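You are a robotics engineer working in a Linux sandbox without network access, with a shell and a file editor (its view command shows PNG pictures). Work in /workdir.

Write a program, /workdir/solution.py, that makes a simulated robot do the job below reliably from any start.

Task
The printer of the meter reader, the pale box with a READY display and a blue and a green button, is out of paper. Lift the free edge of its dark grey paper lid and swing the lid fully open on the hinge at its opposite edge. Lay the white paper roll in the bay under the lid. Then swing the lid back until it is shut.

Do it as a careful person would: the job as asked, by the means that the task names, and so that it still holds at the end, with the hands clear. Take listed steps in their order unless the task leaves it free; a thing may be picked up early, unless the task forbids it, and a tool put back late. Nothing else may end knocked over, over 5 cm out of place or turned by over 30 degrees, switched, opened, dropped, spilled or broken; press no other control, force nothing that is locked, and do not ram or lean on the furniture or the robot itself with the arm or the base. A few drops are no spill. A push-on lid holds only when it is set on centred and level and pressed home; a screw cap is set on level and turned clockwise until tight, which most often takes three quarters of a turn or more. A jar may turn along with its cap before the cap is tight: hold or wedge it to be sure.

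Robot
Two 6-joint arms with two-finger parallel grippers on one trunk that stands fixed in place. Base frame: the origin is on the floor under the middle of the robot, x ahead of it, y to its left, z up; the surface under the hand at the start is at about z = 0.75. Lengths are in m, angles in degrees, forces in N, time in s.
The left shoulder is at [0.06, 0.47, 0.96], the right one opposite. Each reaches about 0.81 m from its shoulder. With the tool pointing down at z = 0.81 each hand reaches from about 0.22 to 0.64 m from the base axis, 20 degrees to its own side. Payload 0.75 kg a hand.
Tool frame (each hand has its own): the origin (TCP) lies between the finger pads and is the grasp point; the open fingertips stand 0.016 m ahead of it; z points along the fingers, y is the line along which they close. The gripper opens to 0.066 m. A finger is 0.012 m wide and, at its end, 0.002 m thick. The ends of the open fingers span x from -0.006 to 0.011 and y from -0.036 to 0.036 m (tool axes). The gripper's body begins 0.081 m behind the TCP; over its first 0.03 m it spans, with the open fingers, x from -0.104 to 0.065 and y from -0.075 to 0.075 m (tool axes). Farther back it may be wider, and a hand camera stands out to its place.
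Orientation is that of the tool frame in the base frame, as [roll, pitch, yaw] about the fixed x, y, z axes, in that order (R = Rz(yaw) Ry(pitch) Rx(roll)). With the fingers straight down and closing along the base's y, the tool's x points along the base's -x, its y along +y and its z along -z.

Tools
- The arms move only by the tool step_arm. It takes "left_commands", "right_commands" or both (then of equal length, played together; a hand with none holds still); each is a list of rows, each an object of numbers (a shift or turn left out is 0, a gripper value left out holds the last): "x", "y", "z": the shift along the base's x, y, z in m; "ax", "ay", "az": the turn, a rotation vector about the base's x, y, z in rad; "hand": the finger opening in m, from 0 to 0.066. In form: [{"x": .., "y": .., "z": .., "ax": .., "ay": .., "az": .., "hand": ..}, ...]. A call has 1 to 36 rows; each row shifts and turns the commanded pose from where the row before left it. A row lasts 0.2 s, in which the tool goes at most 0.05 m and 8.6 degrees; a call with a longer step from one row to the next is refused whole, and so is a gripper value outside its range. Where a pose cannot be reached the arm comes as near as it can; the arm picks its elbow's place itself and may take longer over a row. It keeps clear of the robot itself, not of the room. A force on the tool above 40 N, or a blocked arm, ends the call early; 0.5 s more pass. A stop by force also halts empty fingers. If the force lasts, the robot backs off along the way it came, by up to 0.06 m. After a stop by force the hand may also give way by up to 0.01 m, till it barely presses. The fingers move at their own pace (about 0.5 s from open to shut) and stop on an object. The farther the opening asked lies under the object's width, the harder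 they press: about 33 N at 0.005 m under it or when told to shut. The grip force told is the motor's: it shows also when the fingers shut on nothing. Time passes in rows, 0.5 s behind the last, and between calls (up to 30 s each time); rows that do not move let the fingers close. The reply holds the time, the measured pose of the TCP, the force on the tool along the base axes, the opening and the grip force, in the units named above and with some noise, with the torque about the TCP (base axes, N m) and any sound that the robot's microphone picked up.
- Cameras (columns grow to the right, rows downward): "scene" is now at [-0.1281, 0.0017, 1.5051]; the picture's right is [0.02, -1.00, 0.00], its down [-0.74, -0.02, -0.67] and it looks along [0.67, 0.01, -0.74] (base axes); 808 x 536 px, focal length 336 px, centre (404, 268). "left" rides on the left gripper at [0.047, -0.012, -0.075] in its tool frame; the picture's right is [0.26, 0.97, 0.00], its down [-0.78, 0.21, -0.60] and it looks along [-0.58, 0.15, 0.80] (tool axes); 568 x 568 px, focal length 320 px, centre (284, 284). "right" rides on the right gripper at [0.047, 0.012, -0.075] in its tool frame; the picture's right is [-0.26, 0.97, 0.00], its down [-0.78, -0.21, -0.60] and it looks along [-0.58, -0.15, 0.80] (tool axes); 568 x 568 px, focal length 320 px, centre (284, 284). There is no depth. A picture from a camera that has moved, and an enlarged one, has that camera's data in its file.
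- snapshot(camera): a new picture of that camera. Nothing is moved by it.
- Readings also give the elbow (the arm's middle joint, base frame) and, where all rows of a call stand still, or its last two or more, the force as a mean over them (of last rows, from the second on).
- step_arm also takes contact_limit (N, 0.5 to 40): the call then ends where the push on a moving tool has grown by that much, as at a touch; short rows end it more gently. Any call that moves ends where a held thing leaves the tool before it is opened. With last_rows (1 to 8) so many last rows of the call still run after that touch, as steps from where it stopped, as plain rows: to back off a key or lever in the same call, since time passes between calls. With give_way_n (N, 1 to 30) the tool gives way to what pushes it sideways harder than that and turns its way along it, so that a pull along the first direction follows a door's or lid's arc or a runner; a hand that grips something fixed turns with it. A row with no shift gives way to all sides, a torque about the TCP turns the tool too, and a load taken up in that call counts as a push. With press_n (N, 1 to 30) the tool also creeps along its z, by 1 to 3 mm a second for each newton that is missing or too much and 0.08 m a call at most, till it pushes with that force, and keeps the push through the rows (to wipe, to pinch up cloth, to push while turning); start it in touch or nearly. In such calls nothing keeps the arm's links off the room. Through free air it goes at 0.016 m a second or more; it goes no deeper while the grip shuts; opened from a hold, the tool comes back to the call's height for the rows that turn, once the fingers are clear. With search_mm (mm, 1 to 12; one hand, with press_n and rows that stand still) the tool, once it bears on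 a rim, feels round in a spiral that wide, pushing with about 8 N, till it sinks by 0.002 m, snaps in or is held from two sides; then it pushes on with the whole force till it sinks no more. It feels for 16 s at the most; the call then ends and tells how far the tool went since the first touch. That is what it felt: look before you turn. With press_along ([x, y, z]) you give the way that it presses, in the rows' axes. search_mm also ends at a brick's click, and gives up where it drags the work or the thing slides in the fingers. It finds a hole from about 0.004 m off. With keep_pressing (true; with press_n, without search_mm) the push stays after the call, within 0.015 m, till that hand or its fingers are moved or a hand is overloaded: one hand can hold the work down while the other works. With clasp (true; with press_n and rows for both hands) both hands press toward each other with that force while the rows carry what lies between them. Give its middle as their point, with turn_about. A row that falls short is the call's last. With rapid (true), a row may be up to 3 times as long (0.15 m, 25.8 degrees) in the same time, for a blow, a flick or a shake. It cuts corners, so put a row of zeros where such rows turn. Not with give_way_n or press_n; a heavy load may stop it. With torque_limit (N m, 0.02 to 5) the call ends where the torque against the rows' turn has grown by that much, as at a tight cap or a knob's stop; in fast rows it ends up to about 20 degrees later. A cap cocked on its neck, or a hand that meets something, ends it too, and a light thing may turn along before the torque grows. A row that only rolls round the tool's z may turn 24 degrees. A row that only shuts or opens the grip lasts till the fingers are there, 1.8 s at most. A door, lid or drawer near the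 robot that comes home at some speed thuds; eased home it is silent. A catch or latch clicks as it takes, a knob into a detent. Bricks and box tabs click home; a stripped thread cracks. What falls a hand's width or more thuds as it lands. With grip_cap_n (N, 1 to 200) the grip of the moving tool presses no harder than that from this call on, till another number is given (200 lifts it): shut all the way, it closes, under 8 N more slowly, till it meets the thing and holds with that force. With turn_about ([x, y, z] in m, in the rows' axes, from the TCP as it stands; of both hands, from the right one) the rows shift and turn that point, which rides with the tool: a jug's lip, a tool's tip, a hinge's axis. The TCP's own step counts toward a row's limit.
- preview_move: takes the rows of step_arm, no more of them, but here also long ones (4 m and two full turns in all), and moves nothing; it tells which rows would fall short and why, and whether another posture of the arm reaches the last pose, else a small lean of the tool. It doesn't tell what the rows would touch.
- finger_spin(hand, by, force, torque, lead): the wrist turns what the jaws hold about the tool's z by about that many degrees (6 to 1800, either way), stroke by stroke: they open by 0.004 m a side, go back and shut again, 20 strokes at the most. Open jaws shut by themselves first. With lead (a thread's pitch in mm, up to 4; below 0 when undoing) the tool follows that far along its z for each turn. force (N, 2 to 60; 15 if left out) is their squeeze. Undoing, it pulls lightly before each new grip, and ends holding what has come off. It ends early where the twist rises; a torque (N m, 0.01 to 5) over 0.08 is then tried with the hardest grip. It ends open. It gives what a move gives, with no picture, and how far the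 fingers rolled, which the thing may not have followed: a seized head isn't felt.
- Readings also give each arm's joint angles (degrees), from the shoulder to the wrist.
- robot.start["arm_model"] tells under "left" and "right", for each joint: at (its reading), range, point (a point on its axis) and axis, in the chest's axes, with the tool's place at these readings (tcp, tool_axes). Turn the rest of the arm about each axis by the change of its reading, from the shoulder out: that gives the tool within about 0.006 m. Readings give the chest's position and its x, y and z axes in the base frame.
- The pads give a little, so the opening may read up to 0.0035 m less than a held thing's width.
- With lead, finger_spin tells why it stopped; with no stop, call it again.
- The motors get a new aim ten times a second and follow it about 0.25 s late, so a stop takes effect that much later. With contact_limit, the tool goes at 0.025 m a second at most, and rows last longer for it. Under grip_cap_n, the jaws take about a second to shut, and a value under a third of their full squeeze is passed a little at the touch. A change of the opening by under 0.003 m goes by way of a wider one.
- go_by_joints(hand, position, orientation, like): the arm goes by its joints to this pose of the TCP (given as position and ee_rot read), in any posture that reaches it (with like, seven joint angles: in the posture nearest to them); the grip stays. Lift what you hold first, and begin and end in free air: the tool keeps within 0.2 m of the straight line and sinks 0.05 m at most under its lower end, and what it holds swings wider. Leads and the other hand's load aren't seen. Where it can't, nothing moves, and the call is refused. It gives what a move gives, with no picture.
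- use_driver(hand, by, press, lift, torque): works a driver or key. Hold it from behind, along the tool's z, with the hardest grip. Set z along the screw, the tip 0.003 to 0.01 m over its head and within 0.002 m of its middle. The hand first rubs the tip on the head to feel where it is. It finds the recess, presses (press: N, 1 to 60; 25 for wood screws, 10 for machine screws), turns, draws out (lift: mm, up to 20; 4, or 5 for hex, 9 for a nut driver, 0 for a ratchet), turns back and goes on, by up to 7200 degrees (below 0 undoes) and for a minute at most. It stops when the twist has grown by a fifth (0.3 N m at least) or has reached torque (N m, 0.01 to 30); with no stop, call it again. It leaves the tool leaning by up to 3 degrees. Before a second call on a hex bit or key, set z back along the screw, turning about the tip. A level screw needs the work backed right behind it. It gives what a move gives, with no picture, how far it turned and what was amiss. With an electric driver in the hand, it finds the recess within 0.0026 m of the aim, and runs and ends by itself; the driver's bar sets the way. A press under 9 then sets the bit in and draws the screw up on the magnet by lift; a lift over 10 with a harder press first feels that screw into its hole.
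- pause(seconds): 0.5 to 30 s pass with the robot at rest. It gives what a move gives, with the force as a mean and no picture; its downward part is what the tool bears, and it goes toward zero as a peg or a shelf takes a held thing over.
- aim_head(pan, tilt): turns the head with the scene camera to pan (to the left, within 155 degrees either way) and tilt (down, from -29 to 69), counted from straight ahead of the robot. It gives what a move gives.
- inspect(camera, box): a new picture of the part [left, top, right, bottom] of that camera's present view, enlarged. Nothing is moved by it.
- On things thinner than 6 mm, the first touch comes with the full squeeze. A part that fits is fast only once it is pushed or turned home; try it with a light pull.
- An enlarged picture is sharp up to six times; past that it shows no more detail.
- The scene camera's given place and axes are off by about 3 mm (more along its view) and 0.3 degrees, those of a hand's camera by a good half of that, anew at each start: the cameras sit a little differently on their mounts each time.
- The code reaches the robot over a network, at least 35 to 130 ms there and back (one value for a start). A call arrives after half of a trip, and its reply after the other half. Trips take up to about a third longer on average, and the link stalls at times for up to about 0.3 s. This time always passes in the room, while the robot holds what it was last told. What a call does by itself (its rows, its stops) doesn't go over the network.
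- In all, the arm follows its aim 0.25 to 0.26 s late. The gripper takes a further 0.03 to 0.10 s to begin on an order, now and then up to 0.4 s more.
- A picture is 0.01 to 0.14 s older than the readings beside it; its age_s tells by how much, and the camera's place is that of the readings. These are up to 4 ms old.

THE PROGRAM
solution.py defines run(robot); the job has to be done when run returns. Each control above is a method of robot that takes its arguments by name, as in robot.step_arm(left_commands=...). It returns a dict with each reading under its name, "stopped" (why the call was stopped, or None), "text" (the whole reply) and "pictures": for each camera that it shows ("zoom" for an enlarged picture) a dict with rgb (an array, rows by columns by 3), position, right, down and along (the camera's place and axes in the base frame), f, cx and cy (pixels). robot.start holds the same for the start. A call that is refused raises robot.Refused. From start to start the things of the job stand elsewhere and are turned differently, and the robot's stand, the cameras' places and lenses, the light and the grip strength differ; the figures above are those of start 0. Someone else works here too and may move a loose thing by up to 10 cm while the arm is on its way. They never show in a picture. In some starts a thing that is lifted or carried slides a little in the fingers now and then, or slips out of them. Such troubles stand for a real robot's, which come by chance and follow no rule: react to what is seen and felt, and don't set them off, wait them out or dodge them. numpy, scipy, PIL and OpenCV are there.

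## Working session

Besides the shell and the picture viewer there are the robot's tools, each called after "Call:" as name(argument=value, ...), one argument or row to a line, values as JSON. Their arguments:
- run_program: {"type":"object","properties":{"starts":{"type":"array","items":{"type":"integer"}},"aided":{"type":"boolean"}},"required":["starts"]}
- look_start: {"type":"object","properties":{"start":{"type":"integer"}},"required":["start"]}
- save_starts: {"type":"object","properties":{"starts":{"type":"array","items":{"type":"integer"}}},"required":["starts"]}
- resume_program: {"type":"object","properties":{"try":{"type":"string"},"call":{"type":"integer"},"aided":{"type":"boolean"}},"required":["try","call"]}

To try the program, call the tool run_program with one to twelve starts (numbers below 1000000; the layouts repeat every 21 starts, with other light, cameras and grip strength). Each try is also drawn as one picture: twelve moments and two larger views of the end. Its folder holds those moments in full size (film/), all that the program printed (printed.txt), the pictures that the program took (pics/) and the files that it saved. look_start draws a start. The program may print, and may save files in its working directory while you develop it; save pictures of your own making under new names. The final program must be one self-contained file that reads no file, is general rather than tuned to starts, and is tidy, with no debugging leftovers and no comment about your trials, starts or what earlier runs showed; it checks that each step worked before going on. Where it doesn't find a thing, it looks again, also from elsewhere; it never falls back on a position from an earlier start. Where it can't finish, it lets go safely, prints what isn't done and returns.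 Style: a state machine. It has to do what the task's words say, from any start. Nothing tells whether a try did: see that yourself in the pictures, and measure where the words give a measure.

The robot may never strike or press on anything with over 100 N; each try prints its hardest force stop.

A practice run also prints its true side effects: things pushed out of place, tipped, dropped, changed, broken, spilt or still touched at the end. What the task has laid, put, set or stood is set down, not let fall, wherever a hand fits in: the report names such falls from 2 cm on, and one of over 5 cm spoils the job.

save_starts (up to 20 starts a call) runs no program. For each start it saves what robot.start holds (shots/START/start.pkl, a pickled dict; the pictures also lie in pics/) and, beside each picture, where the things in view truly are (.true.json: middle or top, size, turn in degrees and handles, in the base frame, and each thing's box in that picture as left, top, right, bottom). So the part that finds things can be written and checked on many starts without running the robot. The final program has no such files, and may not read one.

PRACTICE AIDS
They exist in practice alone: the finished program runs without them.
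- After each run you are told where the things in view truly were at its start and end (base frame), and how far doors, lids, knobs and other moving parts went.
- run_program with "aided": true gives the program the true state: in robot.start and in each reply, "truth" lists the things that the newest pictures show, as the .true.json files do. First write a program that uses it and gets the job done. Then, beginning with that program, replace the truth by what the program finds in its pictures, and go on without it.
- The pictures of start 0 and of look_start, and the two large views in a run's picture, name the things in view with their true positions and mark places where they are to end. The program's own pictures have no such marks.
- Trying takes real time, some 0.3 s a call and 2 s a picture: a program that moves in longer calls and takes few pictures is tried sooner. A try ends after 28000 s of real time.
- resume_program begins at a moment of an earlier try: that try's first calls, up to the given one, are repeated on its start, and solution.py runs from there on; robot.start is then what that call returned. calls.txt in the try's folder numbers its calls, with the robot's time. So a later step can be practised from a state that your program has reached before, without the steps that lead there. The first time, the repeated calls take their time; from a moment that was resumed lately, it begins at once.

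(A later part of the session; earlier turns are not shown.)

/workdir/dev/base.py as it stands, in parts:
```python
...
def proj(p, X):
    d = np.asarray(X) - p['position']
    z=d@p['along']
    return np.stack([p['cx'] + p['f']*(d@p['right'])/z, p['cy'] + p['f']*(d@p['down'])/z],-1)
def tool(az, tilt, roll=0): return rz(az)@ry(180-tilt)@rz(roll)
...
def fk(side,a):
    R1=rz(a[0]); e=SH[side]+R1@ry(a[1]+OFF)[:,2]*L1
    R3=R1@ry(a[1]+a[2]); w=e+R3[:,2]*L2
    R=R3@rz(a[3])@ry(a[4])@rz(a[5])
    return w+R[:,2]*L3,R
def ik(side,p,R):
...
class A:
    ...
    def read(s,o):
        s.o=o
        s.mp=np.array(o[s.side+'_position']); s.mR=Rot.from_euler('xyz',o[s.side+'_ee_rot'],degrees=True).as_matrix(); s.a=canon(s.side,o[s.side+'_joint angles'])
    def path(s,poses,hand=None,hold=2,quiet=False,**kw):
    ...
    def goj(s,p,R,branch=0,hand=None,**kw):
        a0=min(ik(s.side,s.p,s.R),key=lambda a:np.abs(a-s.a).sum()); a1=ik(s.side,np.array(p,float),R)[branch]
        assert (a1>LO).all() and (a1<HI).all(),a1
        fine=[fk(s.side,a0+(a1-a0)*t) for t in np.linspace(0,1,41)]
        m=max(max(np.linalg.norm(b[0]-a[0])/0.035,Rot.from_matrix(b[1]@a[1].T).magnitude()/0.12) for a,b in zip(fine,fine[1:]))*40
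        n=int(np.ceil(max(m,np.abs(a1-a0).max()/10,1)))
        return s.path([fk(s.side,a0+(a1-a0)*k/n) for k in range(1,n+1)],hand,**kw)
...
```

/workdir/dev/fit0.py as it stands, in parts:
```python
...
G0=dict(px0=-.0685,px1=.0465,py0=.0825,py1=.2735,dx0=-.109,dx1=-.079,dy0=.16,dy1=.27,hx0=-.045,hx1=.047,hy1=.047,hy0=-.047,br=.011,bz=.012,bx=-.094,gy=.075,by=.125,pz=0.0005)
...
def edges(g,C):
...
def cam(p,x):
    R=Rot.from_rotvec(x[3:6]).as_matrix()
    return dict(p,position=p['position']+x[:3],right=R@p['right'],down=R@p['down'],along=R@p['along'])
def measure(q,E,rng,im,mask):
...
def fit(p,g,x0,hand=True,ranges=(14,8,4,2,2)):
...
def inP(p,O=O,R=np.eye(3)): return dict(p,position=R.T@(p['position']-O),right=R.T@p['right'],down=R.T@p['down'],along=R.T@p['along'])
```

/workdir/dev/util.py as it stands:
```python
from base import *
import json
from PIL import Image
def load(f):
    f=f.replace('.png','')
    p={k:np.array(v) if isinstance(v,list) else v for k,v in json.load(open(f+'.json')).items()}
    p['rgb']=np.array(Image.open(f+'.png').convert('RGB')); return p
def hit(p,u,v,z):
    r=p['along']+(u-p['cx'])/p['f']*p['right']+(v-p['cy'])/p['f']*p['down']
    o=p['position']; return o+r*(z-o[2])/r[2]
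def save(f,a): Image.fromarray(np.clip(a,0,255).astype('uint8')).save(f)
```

View /workdir/pics/a.png

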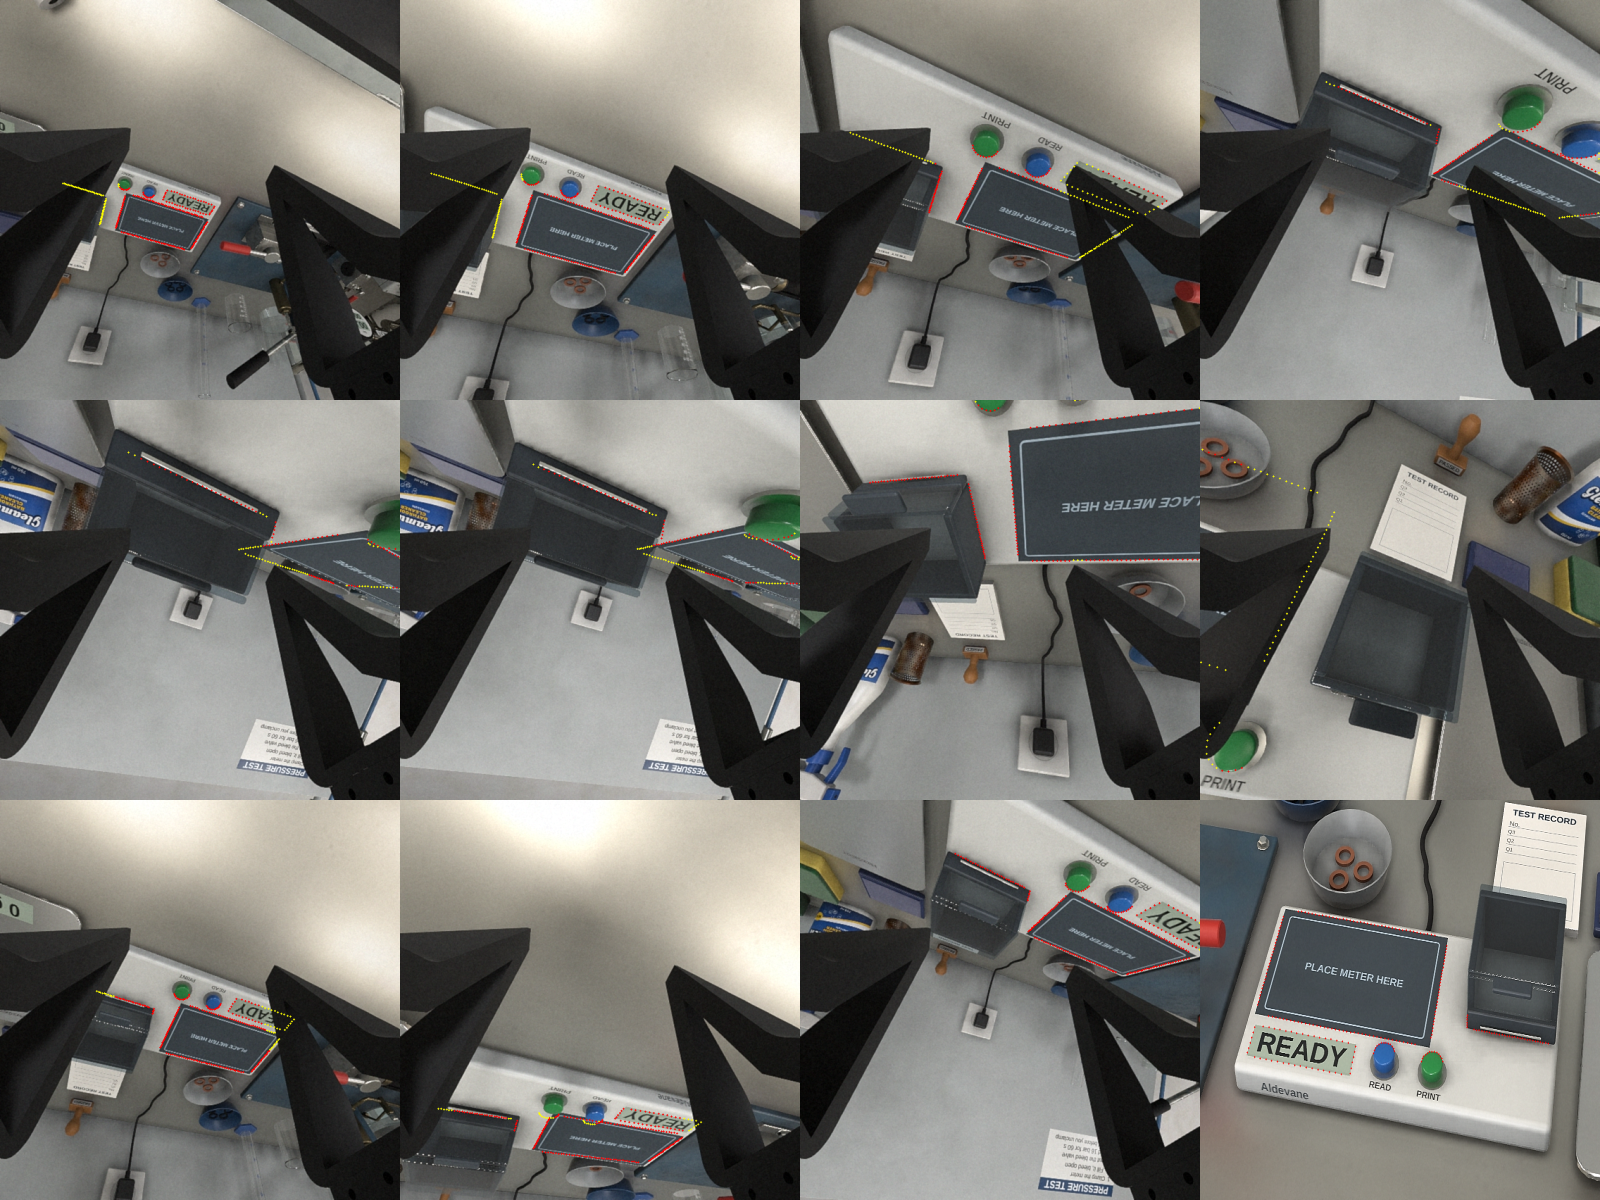

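```bash
cd /workdir/dev; cat > ba.py <<'EOF'
from fit0 import *
import glob
fs=sorted(glob.glob('../runs/004_start0/pics/*_left.png'))[0:10]+['../runs/003_start0/pics/%03d_left.png'%i for i in (3,9)]
del fs[7]
ps=[inP(load(f)) for f in fs]; g=dict(G0)
g.update({k:v/1e3 for k,v in {'px0': -70.0, 'px1': 44.5, 'py0': 82.2, 'py1': 272.2, 'dx0': -110.5, 'dx1': -80.5, 'dy0': 158.3, 'dy1': 268.4, 'hx0': -44.5, 'hx1': 47.0, 'hy1': 46.4, 'hy0': -47.0, 'br': 10.9, 'bz': 11.0}.items()})
ML=np.array([[ 0.2546,0.967,0.0013],[-0.7755,0.2049,-0.5972],[-0.5778,0.151,0.8021]]).T; CL=np.array([.0468,-.0122,-.0749])
def init(p):
    R=np.c_[p['right'],p['down'],p['along']]@ML.T; lever=R@(np.array([0,0,.016])-CL); w=R@np.radians([-.7,1.4,-9])
    return np.r_[np.array([0,.004,.003])-Rot.from_rotvec(w).apply(lever)+lever,w]
xs=[fit(p,g,init(p),ranges=(8,6,4,2))[0] for p in ps]
fs+=['../runs/004_start0/pics/006_zoom.png']; ps.append(inP(load(fs[-1]))); xs.append(fit(ps[-1],g,[.002,.004,0,0,0,0],False)[0])
free=[k for k in g if k not in('bx','gy','pz','hx1','hy0')]
for it in range(2):
    out=[fit(p,g,x,'left' in f,(4,2)) for p,x,f in zip(ps,xs,fs)]; xs=[o[0] for o in out]
    use=[i for i,o in enumerate(out) if np.median(np.abs(o[2]))<.4 and len(o[2])>70]
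    def res(v):
        gg=dict(g,**dict(zip(free,v[:len(free)]))); r=[]
        for j,i in enumerate(use):
            C,f,n,ok=out[i][1]; x=v[len(free)+6*j:][:6]
            r.append(((proj(cam(ps[i],x),edges(gg,C)[ok,:3])-f[ok])*n[ok]).sum(1))
        r.append([(gg['py1']-gg['py0']-.19)*3e3,(gg['by']-.125)*3e3])
        return np.concatenate(r)
    v=least_squares(res,np.r_[[g[k] for k in free],np.concatenate([xs[i] for i in use])],loss='cauchy',f_scale=.5,x_scale=.01,max_nfev=15).x
    g.update(zip(free,v))
    for j,i in enumerate(use): xs[i]=v[len(free)+6*j:][:6]
    print(use,{k:round(float(v)*1e3,1) for k,v in g.items()})
D=[]
for f,p,x in zip(fs,ps,xs):
    x,m,r=fit(p,g,x,'left' in f,(4,2)); M=np.c_[p['right'],p['down'],p['along']]
    R=M@ML.T; lever=R@(np.array([0,0,.016])-CL)
    print(f[-12:],len(r),np.median(np.abs(r)).round(2),'cam',(x[:3]*1e3).round(1),'tip',((x[:3]+Rot.from_rotvec(x[3:]).apply(lever)-lever)*1e3).round(1),'rot in tool',np.degrees(R.T@x[3:]).round(1))
    if 'left' in f:
        t=p['position']+O-R@CL; a=ik('left',t,R)[0]; q=cam(p,x); D.append((a,q['position']+O,np.c_[q['right'],q['down'],q['along']]))
pickle.dump((g,fs,ps,xs),open('ba.pkl','wb'))
def res(v):
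    r=[]
    for a,C,M in D:
        t,R=fk('left',a+v[:6]); Rt=M@ML.T; tip=C+Rt@(np.array([0,0,.016])-CL-v[6:9]*1e-3)
        r.append(np.r_[(t+R[:,2]*.016-tip)*1e3,np.degrees(Rot.from_matrix(R@Rt.T).as_rotvec())*3])
    return np.r_[np.concatenate(r),v[6:9]/2]
s=least_squares(res,np.zeros(9),loss='soft_l1'); print(s.x); print(np.c_[s.fun[:-3].reshape(-1,6)/[1,1,1,3,3,3],[d[0] for d in D]].round(1))
EOF
time python3 ba.py
```

```text
[0, 1, 2, 3, 4, 5, 6, 7, 8, 9, 10, 11] {'px0': -70.5, 'px1': 43.7, 'py0': 82.1, 'py1': 272.1, 'dx0': -111.1, 'dx1': -81.1, 'dy0': 158.1, 'dy1': 268.3, 'hx0': -45.1, 'hx1': 47.0, 'hy1': 46.4, 'hy0': -47.0, 'br': 10.8, 'bz': 10.5, 'bx': -94.0, 'gy': 75.0, 'by': 125.1, 'pz': 0.5}
[0, 1, 2, 3, 4, 5, 6, 7, 8, 9, 10, 11] {'px0': -70.6, 'px1': 43.6, 'py0': 82.2, 'py1': 272.1, 'dx0': -111.1, 'dx1': -81.1, 'dy0': 158.2, 'dy1': 268.3, 'hx0': -45.1, 'hx1': 47.0, 'hy1': 46.5, 'hy0': -47.0, 'br': 10.8, 'bz': 10.4, 'bx': -94.0, 'gy': 75.0, 'by': 125.1, 'pz': 0.5}
000_left.png 206 0.06 cam [ 4.4 -4.8  6.1] tip [-0.7  3.2  5.2] rot in tool [-0.7  1.6 -8.9]
008_left.png 202 0.05 cam [ 5.1 -5.6  6. ] tip [-0.3  2.3  4.9] rot in tool [-0.5  1.7 -9. ]
011_left.png 159 0.07 cam [ 3.8 -4.4  5. ] tip [-0.6  3.5  2.8] rot in tool [-0.6  1.4 -9. ]
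013_left.png 97 0.24 cam [19.8 -3.3 -4.7] tip [ 14.3  10.6 -10.2] rot in tool [-4.5  3.  -8.8]
015_left.png 101 0.28 cam [  8.6 -13.9   8.8] tip [5.  2.2 3.1] rot in tool [ -5.4   2.  -10.1]
018_left.png 104 0.19 cam [ 16.  -12.6   6.8] tip [11.9  4.6  0.6] rot in tool [-6.   2.6 -9.8]
020_left.png 155 0.1 cam [-0.5 -5.   4.1] tip [-0.9  2.8  1.3] rot in tool [ 0.4  1.6 -9.2]
026_left.png 199 0.1 cam [ 5.  -5.4  5.3] tip [-0.1  2.8  4.5] rot in tool [-0.8  1.6 -8.9]
029_left.png 225 0.29 cam [-2.2  1.8 -3. ] tip [-3.8  8.8 -2.6] rot in tool [-0.4 -0.3 -7.9]
003_left.png 230 0.08 cam [ 4.2 -4.7  4.4] tip [1.6 4.8 1.7] rot in tool [-1.5  0.7 -9.1]
009_left.png 93 0.15 cam [-5.5 -5.3  7. ] tip [-1.7  1.5  5.5] rot in tool [ 0.   0.1 -9.4]
006_zoom.png 246 0.09 cam [3.8 0.  1.5] tip [3.6 0.4 1.2] rot in tool [ 0.2 -0.2  0.1]
[ 0.8102 -0.3925  0.6395 -0.6846  1.2173 -8.0165 -1.0735 -6.16   -1.9106]
[[  -0.1   -1.9   -4.1    0.1   -0.1   -0.2  -49.5    2.3   80.2    0.1   98.   -49.5]
 [  -1.    -0.4   -3.    -0.    -0.2   -0.1  -39.5   22.3   79.8   -0.3   78.2  -39.4]
 [   0.1    0.2   -1.6    0.3   -0.     0.1  -42.4   32.9   77.4   11.1   59.2  -47. ]
 [ -11.9   -4.1   10.9   -2.1   -2.4   -1.5  -50.4   42.5   73.    43.5   45.7  -76.2]
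 [  -0.8    5.5    0.1   -0.3   -2.3   -3.4  -52.6   48.9   78.3   83.8   43.8 -114.6]
 [  -7.8    2.9    2.1   -1.    -2.8   -3.8  -53.5   47.4   79.7   81.1   44.4 -111.3]
 [  -3.3    0.2    0.     0.1   -0.1   -0.   -31.7   42.8   56.1   -0.1   63.7   -1.5]
 [   0.6   -0.6   -2.5   -0.1   -0.1   -0.1  -47.3   31.3   59.1   -0.    91.   -47.1]
 [   4.3   -6.1    4.8    0.4    1.6    1.3  -53.7   28.4   91.6    0.    60.4  -53.5]
 [   1.     1.7   -0.8    0.5   -0.1    0.2  -58.5   28.9   85.6   50.6   51.2  -86.2]
 [   2.4    2.1    0.1    0.    -1.3    0.7  -37.2   29.4  109.2  174.6   16.8 -167.8]]
real	0m12.666s
user	0m15.004s
sys	0m0.072s
```

```bash
cd /workdir/dev; cat > e3.py <<'EOF'
def run(robot):
    L=A(robot,'left'); log=[]
    def meas(): return min(ik('left',L.mp,L.mR),key=lambda a:np.abs(a-L.a).sum())
    def to(a,n,a0):
        o=L.path([fk('left',a0+(a-a0)*k/n) for k in range(1,n+1)],hold=1,quiet=True)
        log.append((a0,a,meas(),L.a,o['left_wrist_force'],o['stopped']))
        print((a-a0).round(1),'err',(meas()-a).round(2),(L.a-a).round(2),o['left_wrist_force'],o['stopped'])
    for p,R in [([0.55,0.1,0.98],tool(-15,60)),([0.3,0.15,0.9],tool(-20,5))]:
        L.goj(p,R,quiet=True); a=ik('left',np.array(p),R)[0]; print('AT',a)
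        for d,n in [(4,3),(-8,6),(1,1),(1,1),(1,1),(1,1),(1,1),(3,3),(-8,3),(0,10),(.3,1),(-.6,1),(-.3,1)]:
            b=a+d*np.array([1,1,1,1,1,1]); to(b,n,a); a=b
    pickle.dump(log,open('log.pkl','wb'))
EOF
cat base.py e3.py > ../solution.py
```

```text
(no output)
```

Call:
run_program(
  starts=[0,1,2],
)

```text
start 0: the program crashed; ended at 14 s after 10 calls; force stops 0; side effects: none; picture: runs/005_start0/film.png
truly, at the start (base frame, m): paper lid middle [0.62, 0.065, 0.835], turned to -0.0 degrees (shut 0.0, open 105.0); printer paper roll middle [0.274, -0.033, 0.771], turned -132.0 degrees; bench scale tare button middle [0.504, -0.15, 0.769], slid to -0.0 (shut 0.0, open 0.002); ultrasonic water meter middle [0.538, -0.307, 0.803], turned -90.0 degrees; bench scale middle [0.59, -0.095, 0.759], turned -90.0 degrees; read button middle [0.529, 0.19, 0.788], slid to -0.0 (shut 0.0, open 0.004); print button middle [0.529, 0.14, 0.788], slid to -0.0 (shut 0.0, open 0.004); tester clamp lever middle [0.55, 0.44, 0.846], turned to 0.0 degrees (shut 0.0, open 90.0); meter reader middle [0.588, 0.18, 0.791], turned -90.0 degrees; ultrasonic water meter middle [0.66, -0.307, 0.803], turned -90.0 degrees
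truly, at the end (base frame, m): paper lid middle [0.62, 0.065, 0.835], turned to -0.0 degrees (shut 0.0, open 105.0); printer paper roll middle [0.274, -0.033, 0.771], turned -132.0 degrees; read button middle [0.529, 0.19, 0.788], slid to -0.0 (shut 0.0, open 0.004); print button middle [0.529, 0.14, 0.788], slid to -0.0 (shut 0.0, open 0.004); meter reader middle [0.588, 0.18, 0.791], turned -90.0 degrees; worn fibre washer middle [0.755, 0.267, 0.755], turned -90.0 degrees; worn fibre washer middle [0.739, 0.294, 0.755], turned -90.0 degrees; scrap dish middle [0.755, 0.285, 0.763], turned -90.0 degrees; tester clamp lever middle [0.55, 0.44, 0.846], turned to 0.0 degrees (shut 0.0, open 90.0); worn fibre washer middle [0.771, 0.294, 0.755], turned -90.0 degrees; test record pad middle [0.8, 0.055, 0.754], turned -90.0 degrees; bench scale middle [0.59, -0.095, 0.759], turned -90.0 degrees; meter reader cord middle [0.855, 0.186, 0.772]; bench scale tare button middle [0.504, -0.15, 0.769], slid to -0.0 (shut 0.0, open 0.002); ink pad middle [0.765, -0.065, 0.756], turned -90.0 degrees; ultrasonic water meter middle [0.538, -0.307, 0.803], turned -90.0 degrees
truly, parts that move: paper lid turns from 0 (shut) to 105 (open) degrees: -0 at the start, -0 to -0 on the way, -0 at the end; bench scale tare button slides from 0 (shut) to 2 (open) mm: -0 at the start, -0 to -0 on the way, -0 at the end; read button slides from 0 (shut) to 4 (open) mm: -0 at the start, -0 to -0 on the way, -0 at the end; print button slides from 0 (shut) to 4 (open) mm: -0 at the start, -0 to -0 on the way, -0 at the end; tester clamp lever turns from 0 (shut) to 90 (open) degrees: 0 at the start, 0 to 0 on the way, 0 at the end
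AT [-45.2188  25.8602  88.5094  71.4021  27.38   -85.4829]
[4. 4. 4. 4. 4. 4.] err [ 0.16 -0.79  1.    0.63 -1.28 -0.46] [ 0.12 -0.66  0.79  0.4  -1.28 -0.12] [-2.7, 3.3, 3.2] None
[-8. -8. -8. -8. -8. -8.] err [ 0.28  1.94  1.03  0.22 -0.26  0.09] [ 0.32  2.04  0.89  0.2  -0.28  0.28] [0.0, 0.2, -7.9] None
[1. 1. 1. 1. 1. 1.] err [ 0.07  0.89  0.64 -0.24 -1.1   0.2 ] [ 0.12  1.04  0.49 -0.5  -1.18  0.48] [11.7, -12.9, -2.4] None
[1. 1. 1. 1. 1. 1.] err [ 0.22 -0.09  0.04 -0.46 -0.91  0.31] [ 0.22 -0.06 -0.01 -0.5  -0.98  0.38] [4.2, -5.0, 4.0] None
[1. 1. 1. 1. 1. 1.] err [ 0.3  -0.91  0.52  0.21 -1.39 -0.04] [ 0.32 -0.76  0.39  0.1  -1.28  0.08] [1.6, -1.8, 4.7] None
[1. 1. 1. 1. 1. 1.] err [ 0.35 -0.5  -0.04 -0.39 -1.29  0.66] [ 0.32 -0.36 -0.31 -0.5  -1.18  0.88] [2.0, -1.4, 5.6] None
[1. 1. 1. 1. 1. 1.] err [ 0.31 -0.53  0.14  0.31 -1.28 -0.04] [ 0.32 -0.46 -0.01  0.2  -1.38  0.08] [2.5, -2.2, 4.2] None
[3. 3. 3. 3. 3. 3.] err [ 0.38 -0.8   0.29 -0.04 -1.53  0.18] [ 0.42 -0.66  0.19 -0.1  -1.58  0.28] [2.6, -2.5, 5.3] None
Traceback (most recent call last):
  File "solution.py", line 83, in run
    b=a+d*np.array([1,1,1,1,1,1]); to(b,n,a); a=b
                                   ~~^^^^^^^
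  File "solution.py", line 77, in to
    o=L.path([fk('left',a0+(a-a0)*k/n) for k in range(1,n+1)],hold=1,quiet=True)
  File "solution.py", line 54, in path
    o=s.r.step_arm(**{s.side+'_commands':rows[i:i+36]},**kw); s.read(o)
Refused: row 1 steps farther than a row can; nothing moved

start 1: the program crashed; ended at 14 s after 10 calls; force stops 0; side effects: none; picture: runs/005_start1/film.png
truly, at the start (base frame, m): paper lid middle [0.62, 0.065, 0.835], turned to -0.0 degrees (shut 0.0, open 105.0); printer paper roll middle [0.371, 0.147, 0.771], turned -178.0 degrees; bench scale tare button middle [0.504, -0.15, 0.769], slid to -0.0 (shut 0.0, open 0.002); print button middle [0.529, 0.14, 0.788], slid to -0.0 (shut 0.0, open 0.004); read button middle [0.529, 0.19, 0.788], slid to -0.0 (shut 0.0, open 0.004); ultrasonic water meter middle [0.538, -0.307, 0.803], turned -90.0 degrees
truly, at the end (base frame, m): paper lid middle [0.62, 0.065, 0.835], turned to -0.0 degrees (shut 0.0, open 105.0); printer paper roll middle [0.371, 0.147, 0.771], turned -178.0 degrees; read button middle [0.529, 0.19, 0.788], slid to -0.0 (shut 0.0, open 0.004); print button middle [0.529, 0.14, 0.788], slid to -0.0 (shut 0.0, open 0.004); meter reader middle [0.588, 0.18, 0.791], turned -90.0 degrees; worn fibre washer middle [0.755, 0.267, 0.755], turned -90.0 degrees; worn fibre washer middle [0.739, 0.294, 0.755], turned -90.0 degrees; scrap dish middle [0.755, 0.285, 0.763], turned -90.0 degrees; tester clamp lever middle [0.55, 0.439, 0.846], turned to 0.0 degrees (shut 0.0, open 90.0); worn fibre washer middle [0.771, 0.294, 0.755], turned -90.0 degrees; bench scale middle [0.59, -0.095, 0.759], turned -90.0 degrees; test record pad middle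 [0.8, 0.055, 0.754], turned -90.0 degrees; meter reader cord middle [0.855, 0.186, 0.772]; ink pad middle [0.765, -0.065, 0.756], turned -90.0 degrees; bench scale tare button middle [0.504, -0.15, 0.769], slid to -0.0 (shut 0.0, open 0.002); rubber sealing washer middle [0.855, 0.342, 0.755], turned -90.0 degrees
truly, parts that move: paper lid turns from 0 (shut) to 105 (open) degrees: -0 at the start, -0 to -0 on the way, -0 at the end; bench scale tare button slides from 0 (shut) to 2 (open) mm: -0 at the start, -0 to -0 on the way, -0 at the end; print button slides from 0 (shut) to 4 (open) mm: -0 at the start, -0 to -0 on the way, -0 at the end; read button slides from 0 (shut) to 4 (open) mm: -0 at the start, -0 to -0 on the way, -0 at the end; tester clamp lever turns from 0 (shut) to 90 (open) degrees: 0 at the start, 0 to 0 on the way, 0 at the end; spray bottle trigger turns from 0 (shut) to 20 (open) degrees: -0 at the start, -0 to -0 on the way, -0 at the end
AT [-45.2188  25.8602  88.5094  71.4021  27.38   -85.4829]
[4. 4. 4. 4. 4. 4.] err [-0.01 -0.9   0.64 -0.53 -1.17  0.55] [ 0.02 -0.76  0.49 -0.5  -1.18  0.58] [0.9, -2.2, 4.5] None
[-8. -8. -8. -8. -8. -8.] err [ 0.28  1.71  0.48 -0.74 -0.39  0.85] [ 0.32  1.84  0.39 -0.8  -0.38  0.98] [3.3, -4.3, -5.0] None
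[1. 1. 1. 1. 1. 1.] err [ 0.05  0.64  0.38 -1.12 -1.09  1.21] [ 0.12  0.84  0.19 -1.4  -1.08  1.48] [8.5, -10.2, -0.5] None
[1. 1. 1. 1. 1. 1.] err [ 0.2  -0.33  0.35 -0.24 -1.27  0.28] [ 0.22 -0.16  0.19 -0.4  -1.18  0.48] [2.6, -3.0, 2.7] None
[1. 1. 1. 1. 1. 1.] err [ 0.11 -0.78  0.58 -0.55 -1.33  0.5 ] [ 0.12 -0.66  0.39 -0.7  -1.38  0.68] [0.7, -1.0, 5.2] None
[1. 1. 1. 1. 1. 1.] err [-0.02 -0.74  0.41 -0.17 -1.11  0.24] [ 0.02 -0.66  0.29 -0.4  -1.18  0.48] [0.6, -1.1, 2.9] None
[1. 1. 1. 1. 1. 1.] err [ 0.24 -0.62  0.49 -0.31 -1.42  0.51] [ 0.22 -0.46  0.29 -0.6  -1.38  0.78] [0.7, -1.0, 4.4] None
[3. 3. 3. 3. 3. 3.] err [ 0.53 -1.05  0.88  0.3  -1.84  0.1 ] [ 0.52 -0.96  0.69  0.1  -1.88  0.38] [1.4, -1.5, 4.0] None
Traceback (most recent call last):
  File "solution.py", line 83, in run
    b=a+d*np.array([1,1,1,1,1,1]); to(b,n,a); a=b
                                   ~~^^^^^^^
  File "solution.py", line 77, in to
    o=L.path([fk('left',a0+(a-a0)*k/n) for k in range(1,n+1)],hold=1,quiet=True)
  File "solution.py", line 54, in path
    o=s.r.step_arm(**{s.side+'_commands':rows[i:i+36]},**kw); s.read(o)
Refused: row 1 steps farther than a row can; nothing moved

start 2: the program crashed; ended at 14 s after 10 calls; force stops 0; side effects: none; picture: runs/005_start2/film.png
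truly, at the start (base frame, m): paper lid middle [0.62, 0.065, 0.835], turned to -0.0 degrees (shut 0.0, open 105.0); printer paper roll middle [0.23, -0.046, 0.771], turned 77.0 degrees; bench scale tare button middle [0.504, -0.15, 0.769], slid to -0.0 (shut 0.0, open 0.002); ultrasonic water meter middle [0.538, -0.307, 0.803], turned -90.0 degrees; bench scale middle [0.59, -0.095, 0.759], turned -90.0 degrees; read button middle [0.529, 0.19, 0.788], slid to -0.0 (shut 0.0, open 0.004); print button middle [0.529, 0.14, 0.788], slid to -0.0 (shut 0.0, open 0.004); ultrasonic water meter middle [0.66, -0.307, 0.803], turned -90.0 degrees; meter reader middle [0.588, 0.18, 0.791], turned -90.0 degrees; tester clamp lever middle [0.55, 0.439, 0.846], turned to 0.0 degrees (shut 0.0, open 90.0)
truly, at the end (base frame, m): paper lid middle [0.62, 0.065, 0.835], turned to -0.0 degrees (shut 0.0, open 105.0); printer paper roll middle [0.23, -0.046, 0.771], turned 77.0 degrees; print button middle [0.529, 0.14, 0.788], slid to -0.0 (shut 0.0, open 0.004); read button middle [0.529, 0.19, 0.788], slid to -0.0 (shut 0.0, open 0.004); meter reader middle [0.588, 0.18, 0.791], turned -90.0 degrees; worn fibre washer middle [0.755, 0.267, 0.755], turned -90.0 degrees; worn fibre washer middle [0.739, 0.294, 0.755], turned -90.0 degrees; scrap dish middle [0.755, 0.285, 0.763], turned -90.0 degrees; tester clamp lever middle [0.55, 0.439, 0.846], turned to 0.0 degrees (shut 0.0, open 90.0); worn fibre washer middle [0.771, 0.294, 0.755], turned -90.0 degrees; bench scale middle [0.59, -0.095, 0.759], turned -90.0 degrees; test record pad middle [0.8, 0.055, 0.754], turned -90.0 degrees; bench scale tare button middle [0.504, -0.15, 0.769], slid to -0.0 (shut 0.0, open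 0.002); meter reader cord middle [0.855, 0.186, 0.772]; ink pad middle [0.765, -0.065, 0.756], turned -90.0 degrees; ultrasonic water meter middle [0.538, -0.307, 0.803], turned -90.0 degrees
truly, parts that move: paper lid turns from 0 (shut) to 105 (open) degrees: -0 at the start, -0 to -0 on the way, -0 at the end; bench scale tare button slides from 0 (shut) to 2 (open) mm: -0 at the start, -0 to -0 on the way, -0 at the end; read button slides from 0 (shut) to 4 (open) mm: -0 at the start, -0 to -0 on the way, -0 at the end; print button slides from 0 (shut) to 4 (open) mm: -0 at the start, -0 to -0 on the way, -0 at the end; tester clamp lever turns from 0 (shut) to 90 (open) degrees: 0 at the start, 0 to 0 on the way, 0 at the end; spray bottle trigger turns from 0 (shut) to 20 (open) degrees: -0 at the start, -0 to -0 on the way, -0 at the end
AT [-45.2188  25.8602  88.5094  71.4021  27.38   -85.4829]
[4. 4. 4. 4. 4. 4.] err [ 0.17 -0.76  0.59  0.01 -1.28  0.01] [ 0.22 -0.66  0.49 -0.   -1.38  0.18] [1.8, -2.0, 5.2] None
[-8. -8. -8. -8. -8. -8.] err [ 0.29  1.92  1.18  0.92 -0.4  -0.47] [ 0.32  2.04  0.99  0.7  -0.28 -0.22] [0.0, -0.7, -6.7] None
[1. 1. 1. 1. 1. 1.] err [ 0.25  0.84  0.54  0.21 -1.45 -0.16] [ 0.22  1.04  0.29 -0.   -1.38  0.08] [7.7, -9.5, -1.9] None
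[1. 1. 1. 1. 1. 1.] err [ 0.02 -0.13  0.46  0.14 -0.96 -0.46] [ 0.12  0.04  0.29 -0.2  -1.08 -0.02] [3.9, -3.9, 3.1] None
[1. 1. 1. 1. 1. 1.] err [ 0.16 -0.89  1.08  1.16 -1.53 -1.11] [ 0.22 -0.76  0.89  1.   -1.48 -0.82] [0.8, -1.8, 5.4] None
[1. 1. 1. 1. 1. 1.] err [ 0.03 -0.95  1.1   1.18 -1.4  -1.09] [ 0.02 -0.86  0.99  1.2  -1.48 -1.02] [2.4, -1.2, 3.9] None
[1. 1. 1. 1. 1. 1.] err [ 0.3  -0.83  1.04  0.57 -1.49 -0.39] [ 0.32 -0.76  0.89  0.5  -1.48 -0.32] [-1.6, 1.9, 2.5] None
[3. 3. 3. 3. 3. 3.] err [ 0.32 -1.1   1.01  0.18 -1.43 -0.09] [ 0.32 -0.96  0.89  0.1  -1.48  0.08] [-0.2, 2.5, 3.3] None
Traceback (most recent call last):
  File "solution.py", line 83, in run
    b=a+d*np.array([1,1,1,1,1,1]); to(b,n,a); a=b
                                   ~~^^^^^^^
  File "solution.py", line 77, in to
    o=L.path([fk('left',a0+(a-a0)*k/n) for k in range(1,n+1)],hold=1,quiet=True)
  File "solution.py", line 54, in path
    o=s.r.step_arm(**{s.side+'_commands':rows[i:i+36]},**kw); s.read(o)
Refused: row 1 steps farther than a row can; nothing moved
```

```bash
cd /workdir/dev; cat > e3.py <<'EOF'
def run(robot):
    L=A(robot,'left'); log=[]; rng=np.random.default_rng(1)
    def meas(): return min(ik('left',L.mp,L.mR),key=lambda a:np.abs(a-L.a).sum())
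    def to(a,n,a0):
        o=L.path([fk('left',a0+(a-a0)*k/n) for k in range(1,n+1)],hold=0,quiet=True)
        m=meas(); la=L.a
        o2=robot.pause(seconds=0.5); L.read(o2)
        log.append((a0,a,m,la,meas(),o['left_wrist_force'],o['stopped'],o['time_s']))
    for p,R in [([0.55,0.1,0.98],tool(-15,60)),([0.33,0.15,0.92],tool(-20,5))]:
        L.goj(p,R,quiet=True); c=a=ik('left',np.array(p),R)[0]
        for i in range(26):
            if i%13<5: b=c+rng.uniform(-1,1,6)*[4,4,5,6,6,6]
            elif i%13<9: b=a+rng.uniform(-1,1,6)*1.0
            else: b=a+np.array([.4,-.6,.4,.4,.4,.4])*(1 if i<13 else -1)
            to(b,int(np.ceil(np.abs(b-a).max()/1.5)),a); a=b
    pickle.dump(log,open('log.pkl','wb'))
EOF
cat base.py e3.py > ../solution.py
```

```text
(no output)
```

Call:
run_program(
  starts=[3],
)

```text
start 3: the program ran to its end; ended at 118 s after 106 calls; force stops 0; side effects: none; picture: runs/006_start3/film.png
truly, at the start (base frame, m): paper lid middle [0.62, 0.065, 0.835], turned to -0.0 degrees (shut 0.0, open 105.0); printer paper roll middle [0.274, -0.048, 0.771], turned 141.0 degrees; bench scale tare button middle [0.504, -0.15, 0.769], slid to -0.0 (shut 0.0, open 0.002); read button middle [0.529, 0.19, 0.788], slid to -0.0 (shut 0.0, open 0.004); print button middle [0.529, 0.14, 0.788], slid to -0.0 (shut 0.0, open 0.004); ultrasonic water meter middle [0.538, -0.307, 0.803], turned -90.0 degrees; bench scale middle [0.59, -0.095, 0.759], turned -90.0 degrees; meter reader middle [0.588, 0.18, 0.791], turned -90.0 degrees; tester clamp lever middle [0.55, 0.44, 0.846], turned to 0.0 degrees (shut 0.0, open 90.0)
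truly, at the end (base frame, m): paper lid middle [0.62, 0.065, 0.835], turned to -0.0 degrees (shut 0.0, open 105.0); printer paper roll middle [0.274, -0.048, 0.771], turned 141.0 degrees; read button middle [0.529, 0.19, 0.788], slid to -0.0 (shut 0.0, open 0.004); print button middle [0.529, 0.14, 0.788], slid to -0.0 (shut 0.0, open 0.004); meter reader middle [0.588, 0.18, 0.791], turned -90.0 degrees; bench scale tare button middle [0.504, -0.15, 0.769], slid to -0.0 (shut 0.0, open 0.002); tester clamp lever middle [0.55, 0.44, 0.846], turned to 0.0 degrees (shut 0.0, open 90.0); ultrasonic water meter middle [0.538, -0.307, 0.803], turned -90.0 degrees; bench scale middle [0.59, -0.095, 0.759], turned -90.0 degrees; tester clamp ram middle [0.55, 0.536, 0.807], slid to 0.0 (shut 0.0, open 0.017)
truly, parts that move: paper lid turns from 0 (shut) to 105 (open) degrees: -0 at the start, -0 to -0 on the way, -0 at the end; bench scale tare button slides from 0 (shut) to 2 (open) mm: -0 at the start, -0 to -0 on the way, -0 at the end; read button slides from 0 (shut) to 4 (open) mm: -0 at the start, -0 to -0 on the way, -0 at the end; print button slides from 0 (shut) to 4 (open) mm: -0 at the start, -0 to -0 on the way, -0 at the end; tester clamp lever turns from 0 (shut) to 90 (open) degrees: 0 at the start, 0 to 0 on the way, 0 at the end; tester clamp ram slides from 0 (shut) to 17 (open) mm: 0 at the start, 0 to 0 on the way, 0 at the end; tester rubber blanking pad slides from 0 (shut) to 3 (open) mm: 0 at the start, 0 to 0 on the way, 0 at the end
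```

```bash
cd /workdir/dev; python3 - <<'EOF'
from base import *
import glob
log=pickle.load(open(sorted(glob.glob('../runs/*start3/log.pkl'))[-1],'rb'))
np.set_printoptions(precision=1,linewidth=200,formatter={'float':lambda v:'%5.1f'%v})
for a0,a,m,la,m2,F,st,t in log:
    print(a-a0,la-a,m2-m,(fk('left',m2)[0]-fk('left',a)[0])*1e3,st or '')
EOF
```

```text
[  0.1   3.6  -3.6   5.4  -2.3  -0.9] [  0.2  -0.7   1.3   0.1  -0.8   0.0] [  0.0   0.1  -0.1   0.2  -0.1  -0.1] [ -3.1   2.7  -2.5] 
[  2.5  -4.3   4.1 -11.1   5.3   1.4] [ -0.0   1.9   0.4   0.9  -1.1  -0.3] [  0.0  -0.1   0.1  -0.2   0.0  -0.0] [ -1.1  -1.9 -19.8] 
[ -4.0   3.0  -2.5   5.1  -7.4  -1.6] [  0.5  -0.8   1.5   0.2  -0.8  -0.1] [  0.0   0.0  -0.0   0.2  -0.2  -0.1] [ -2.0   5.2  -2.1] 
[ -1.0  -4.2   4.5  -2.1   4.2   6.9] [  0.5   1.8   0.3   0.2  -1.3   0.0] [ -0.0  -0.1   0.1   0.1   0.0  -0.1] [  0.8   0.5 -19.9] 
[  6.1   3.7  -2.1  -0.0  -3.9  -0.1] [  0.2  -0.7   1.4  -0.0  -1.0   0.6] [ -0.0   0.1  -0.1  -0.0   0.1  -0.1] [ -3.9   2.8  -2.0] 
[  0.0  -0.8   0.2   0.6   0.2   0.8] [  0.3   0.1   1.0  -1.0  -1.2   1.2] [  0.0  -0.0  -0.1  -0.2  -0.1   0.4] [ -3.2   1.4  -8.6] 
[ -0.9   0.1  -0.1  -0.9   0.3   0.7] [  0.5   0.2   1.0  -0.1  -1.3   0.4] [ -0.0   0.0  -0.1  -0.1   0.0   0.1] [ -1.5   2.8  -7.1] 
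[  0.2  -0.5   0.7   0.0   0.0   0.5] [  0.3   0.6   0.2  -0.6  -1.1   0.7] [  0.0   0.0   0.0   0.1  -0.0  -0.1] [ -0.8  -0.1  -8.3] 
[ -0.7   0.6   0.4   0.6  -0.6   0.6] [  0.5  -0.1   0.6   0.2  -1.2  -0.1] [ -0.1   0.0   0.1   0.2   0.0  -0.2] [  0.0   2.6  -3.0] 
[  0.4  -0.6   0.4   0.4   0.4   0.4] [  0.1   0.6   0.3  -0.4  -1.3   0.6] [ -0.0   0.0  -0.0  -0.2   0.1   0.2] [ -2.3  -2.2  -7.9] 
[  0.4  -0.6   0.4   0.4   0.4   0.4] [  0.1   1.1   0.3  -0.6  -1.4   0.6] [  0.0  -0.0   0.1   0.2  -0.1  -0.2] [ -2.4  -2.2 -13.5] 
[  0.4  -0.6   0.4   0.4   0.4   0.4] [  0.1   1.7   0.2  -0.7  -1.3   0.7] [  0.0  -0.0   0.1   0.1  -0.0  -0.0] [ -1.8  -1.7 -19.1] 
[  0.4  -0.6   0.4   0.4   0.4   0.4] [  0.2   2.0   0.1  -0.8  -1.3   1.0] [  0.0  -0.0   0.1   0.1  -0.0  -0.0] [ -1.1  -1.7 -21.1] 
[ -6.4  -2.2   0.3   5.1   7.1 -10.2] [  0.6   1.7   0.4  -0.0  -1.7   0.5] [ -0.1  -0.0  -0.0  -0.0   0.2   0.0] [  0.7   0.0 -20.9] 
[  0.7  -0.6  -2.1  -1.7  -0.5  -2.3] [ -0.1   1.9   0.8  -0.3  -0.8   1.0] [ -0.0   0.0  -0.2  -0.1   0.1  -0.0] [ -2.4  -1.7 -25.0] 
[ -0.5   5.1   1.6   2.9  -8.2   2.4] [  0.5  -0.8   0.4   0.1  -0.8   0.2] [  0.1   0.0   0.1   0.2  -0.2  -0.1] [  0.7   3.5   3.9] 
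[  5.4  -1.7  -2.2 -11.3   6.3   5.2] [  0.3   1.1   1.2   0.3  -1.6   0.2] [  0.0  -0.0   0.0   0.2  -0.1  -0.2] [ -2.6   0.9 -17.8] 
[ -0.5   3.7   0.7   2.7   1.1  -8.5] [  0.5  -0.6   0.5  -0.3  -1.3   1.0] [ -0.0   0.0   0.0   0.1   0.1  -0.1] [  0.4   2.1   3.5] 
[  0.7  -0.9   0.7  -0.7  -0.2  -0.4] [  0.1   0.2   0.2   0.0  -1.0   0.8] [  0.1  -0.0   0.1   0.1   0.1  -0.4] [ -0.8  -0.6  -3.7] 
[  0.4  -0.6  -0.2  -1.0  -0.5  -0.2] [  0.1   0.9   0.5   0.0  -0.5   0.4] [  0.0  -0.0   0.1   0.3  -0.2  -0.3] [ -1.9   1.0 -11.9] 
[ -0.8   0.3  -0.2   0.5   0.3  -0.1] [  0.5   0.6   0.8   0.6  -1.0  -0.2] [ -0.0  -0.0  -0.0  -0.1  -0.1   0.1] [ -0.1   3.7 -10.0] 
[  0.7   0.3   0.6  -0.3   0.1  -0.6] [  0.2   0.2   0.6   1.3  -1.1  -1.0] [  0.0   0.0   0.1   0.1  -0.0  -0.0] [ -0.7   0.3  -5.0] 
[ -0.4   0.6  -0.4  -0.4  -0.4  -0.4] [  0.6  -0.3   1.1   0.5  -0.9   0.1] [ -0.1   0.0  -0.1  -0.1   0.1  -0.1] [ -1.0   4.4  -2.9] 
[ -0.4   0.6  -0.4  -0.4  -0.4  -0.4] [  0.4  -0.7   1.4   0.9  -0.7  -0.3] [  0.0   0.0  -0.0  -0.0  -0.1   0.0] [ -2.0   5.2  -1.0] 
[ -0.4   0.6  -0.4  -0.4  -0.4  -0.4] [  0.5  -0.7   1.5   1.3  -0.9  -0.9] [  0.0   0.0  -0.0  -0.1  -0.1   0.1] [ -1.4   5.4  -1.4] 
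[ -0.4   0.6  -0.4  -0.4  -0.4  -0.4] [  0.4  -0.5   1.3   0.8  -0.7  -0.4] [ -0.0   0.0  -0.0   0.2   0.0  -0.2] [ -1.4   5.3  -2.0] 
[  4.0  -2.1  -2.4  -5.1  -2.9   3.2] [  0.0   1.2   1.0  -0.3   0.0   0.3] [  0.2  -0.1  -0.1  -0.3  -0.2   0.2] [ -3.5   3.6 -13.0] 
[ -2.4  -0.9   1.2   4.2   4.9  -3.7] [  0.6   1.1   0.1  -1.1  -0.4   1.2] [ -0.0  -0.0   0.0   0.1   0.0   0.0] [  1.1   0.8  -8.3] 
[ -0.9   5.7   3.5  -0.7  -2.6  -1.1] [  0.4  -1.2   0.5  -0.2  -0.0   0.6] [ -0.1   0.0   0.1   0.0  -0.0  -0.1] [  0.1   2.8   5.5] 
[ -3.8  -5.1  -4.4  -0.6  -1.6   2.5] [  0.5   1.2   0.9  -0.7   0.1   0.5] [ -0.1  -0.2  -0.1   0.0  -0.3   0.0] [ -1.9   4.2 -11.7] 
[  6.9   4.6   5.1   5.3   3.4   4.1] [ -0.1  -1.1  -0.2  -0.5  -0.0   0.3] [  0.1   0.0   0.1  -0.0   0.2   0.3] [ -0.6  -1.7   8.4] 
[  0.4   0.0  -0.8  -0.0  -0.6  -0.7] [  0.0  -1.0   0.8  -0.5   0.7   0.9] [  0.1   0.0  -0.1  -0.0  -0.1  -0.2] [ -3.8   3.0   4.7] 
[  0.0   0.6  -0.4   0.5   0.1  -0.7] [  0.1  -1.2   1.0  -0.7   0.4   1.1] [  0.1   0.0   0.1  -0.0  -0.2  -0.2] [ -4.5   4.0   4.1] 
[  0.9  -0.2  -0.4   0.7  -0.8   0.5] [  0.1  -0.9   0.9  -0.7   0.2   0.5] [  0.2   0.0  -0.1   0.0  -0.0   0.1] [ -3.7   3.3   2.1] 
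[ -0.6  -0.2  -0.5   0.7  -0.2   0.9] [  0.7  -0.6   1.1  -1.0  -0.0   0.9] [  0.0  -0.0   0.0  -0.1  -0.1   0.0] [ -2.7   5.9  -0.6] 
[  0.4  -0.6   0.4   0.4   0.4   0.4] [  0.3   0.0   0.6  -0.8  -0.4   0.5] [  0.0  -0.0   0.0   0.0  -0.0   0.0] [ -2.3   1.8  -3.2] 
[  0.4  -0.6   0.4   0.4   0.4   0.4] [  0.2   0.6   0.3  -0.9  -0.4   0.8] [  0.0  -0.0   0.1   0.0  -0.0   0.0] [ -2.4   0.5  -5.4] 
[  0.4  -0.6   0.4   0.4   0.4   0.4] [  0.1   1.0   0.2  -0.8  -0.4   0.5] [  0.0  -0.1   0.1   0.1   0.1  -0.1] [ -2.5   0.7  -7.8] 
[  0.4  -0.6   0.4   0.4   0.4   0.4] [  0.2   1.0   0.0  -1.1  -0.0   0.7] [  0.0  -0.1   0.1   0.0  -0.0   0.0] [ -2.7   0.2  -7.2] 
[ -5.1   1.6  -2.1  -8.9  -2.5  -1.3] [  0.6  -0.6   0.7  -0.4   0.4   0.9] [ -0.0  -0.0  -0.0  -0.1  -0.1   0.0] [ -1.2   5.9   1.0] 
[ -3.4   2.4   2.4   0.6   3.0  -6.7] [  0.3  -1.0   0.2  -0.4  -0.4   0.6] [ -0.1   0.0   0.0   0.0   0.1  -0.1] [  0.5  -0.9   6.3] 
[  1.4  -3.9  -7.4   1.6   4.0  -1.1] [  0.2   1.2   1.0  -0.7  -0.2   0.7] [  0.1  -0.1  -0.1  -0.0   0.0   0.1] [ -3.2   3.7 -12.8] 
[  2.9  -0.5   1.9   4.9 -11.5   0.2] [  0.2   1.3   0.2  -0.9   0.1   0.8] [  0.0  -0.0   0.0  -0.0   0.0   0.0] [ -2.3   1.3 -11.0] 
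[  2.0  -1.4   6.4  -3.6   9.5   3.9] [  0.3   1.0   0.1  -0.5  -0.3   0.5] [  0.0  -0.0   0.1  -0.1   0.1   0.1] [ -0.1   0.9  -6.4] 
[ -0.3   0.5  -0.9  -0.1  -0.3  -0.0] [  0.4   0.3   0.8  -0.4   0.0   0.5] [  0.0  -0.0  -0.1  -0.0   0.0   0.0] [ -2.6   4.6  -5.5] 
[ -0.7  -0.6   0.1  -0.2   0.6   0.2] [  0.4   0.9   0.6  -0.1  -0.2   0.3] [ -0.1  -0.0  -0.0   0.1  -0.0   0.0] [ -1.1   4.2  -8.3] 
[  0.7   0.5   0.2  -0.4   0.6  -0.5] [ -0.0   0.4   0.3  -0.3  -0.0   0.8] [  0.1  -0.0   0.0  -0.1  -0.0   0.0] [ -1.7   1.4  -3.5] 
[ -0.8   0.9   0.1   0.5   0.1   0.2] [  0.4  -0.6   0.2  -0.8   0.0   0.5] [ -0.0   0.0   0.0  -0.0  -0.0  -0.0] [ -0.6   1.1   2.8] 
[ -0.4   0.6  -0.4  -0.4  -0.4  -0.4] [  0.4  -0.8   0.6  -0.4   0.4   0.7] [ -0.1   0.1  -0.2  -0.0   0.0  -0.1] [ -1.5   4.2   3.2] 
[ -0.4   0.6  -0.4  -0.4  -0.4  -0.4] [  0.5  -1.0   0.8  -0.2   0.3   0.9] [  0.0  -0.0  -0.0  -0.0  -0.1   0.0] [ -1.1   5.6   3.3] 
[ -0.4   0.6  -0.4  -0.4  -0.4  -0.4] [  0.4  -1.1   1.0  -0.1   0.1   0.5] [ -0.0  -0.0  -0.0   0.1  -0.0  -0.1] [ -1.5   5.6   3.7] 
[ -0.4   0.6  -0.4  -0.4  -0.4  -0.4] [  0.4  -1.0   0.8  -0.3   0.4   0.8] [ -0.1   0.0  -0.0   0.1  -0.1  -0.1] [ -1.5   5.5   3.6] 
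```

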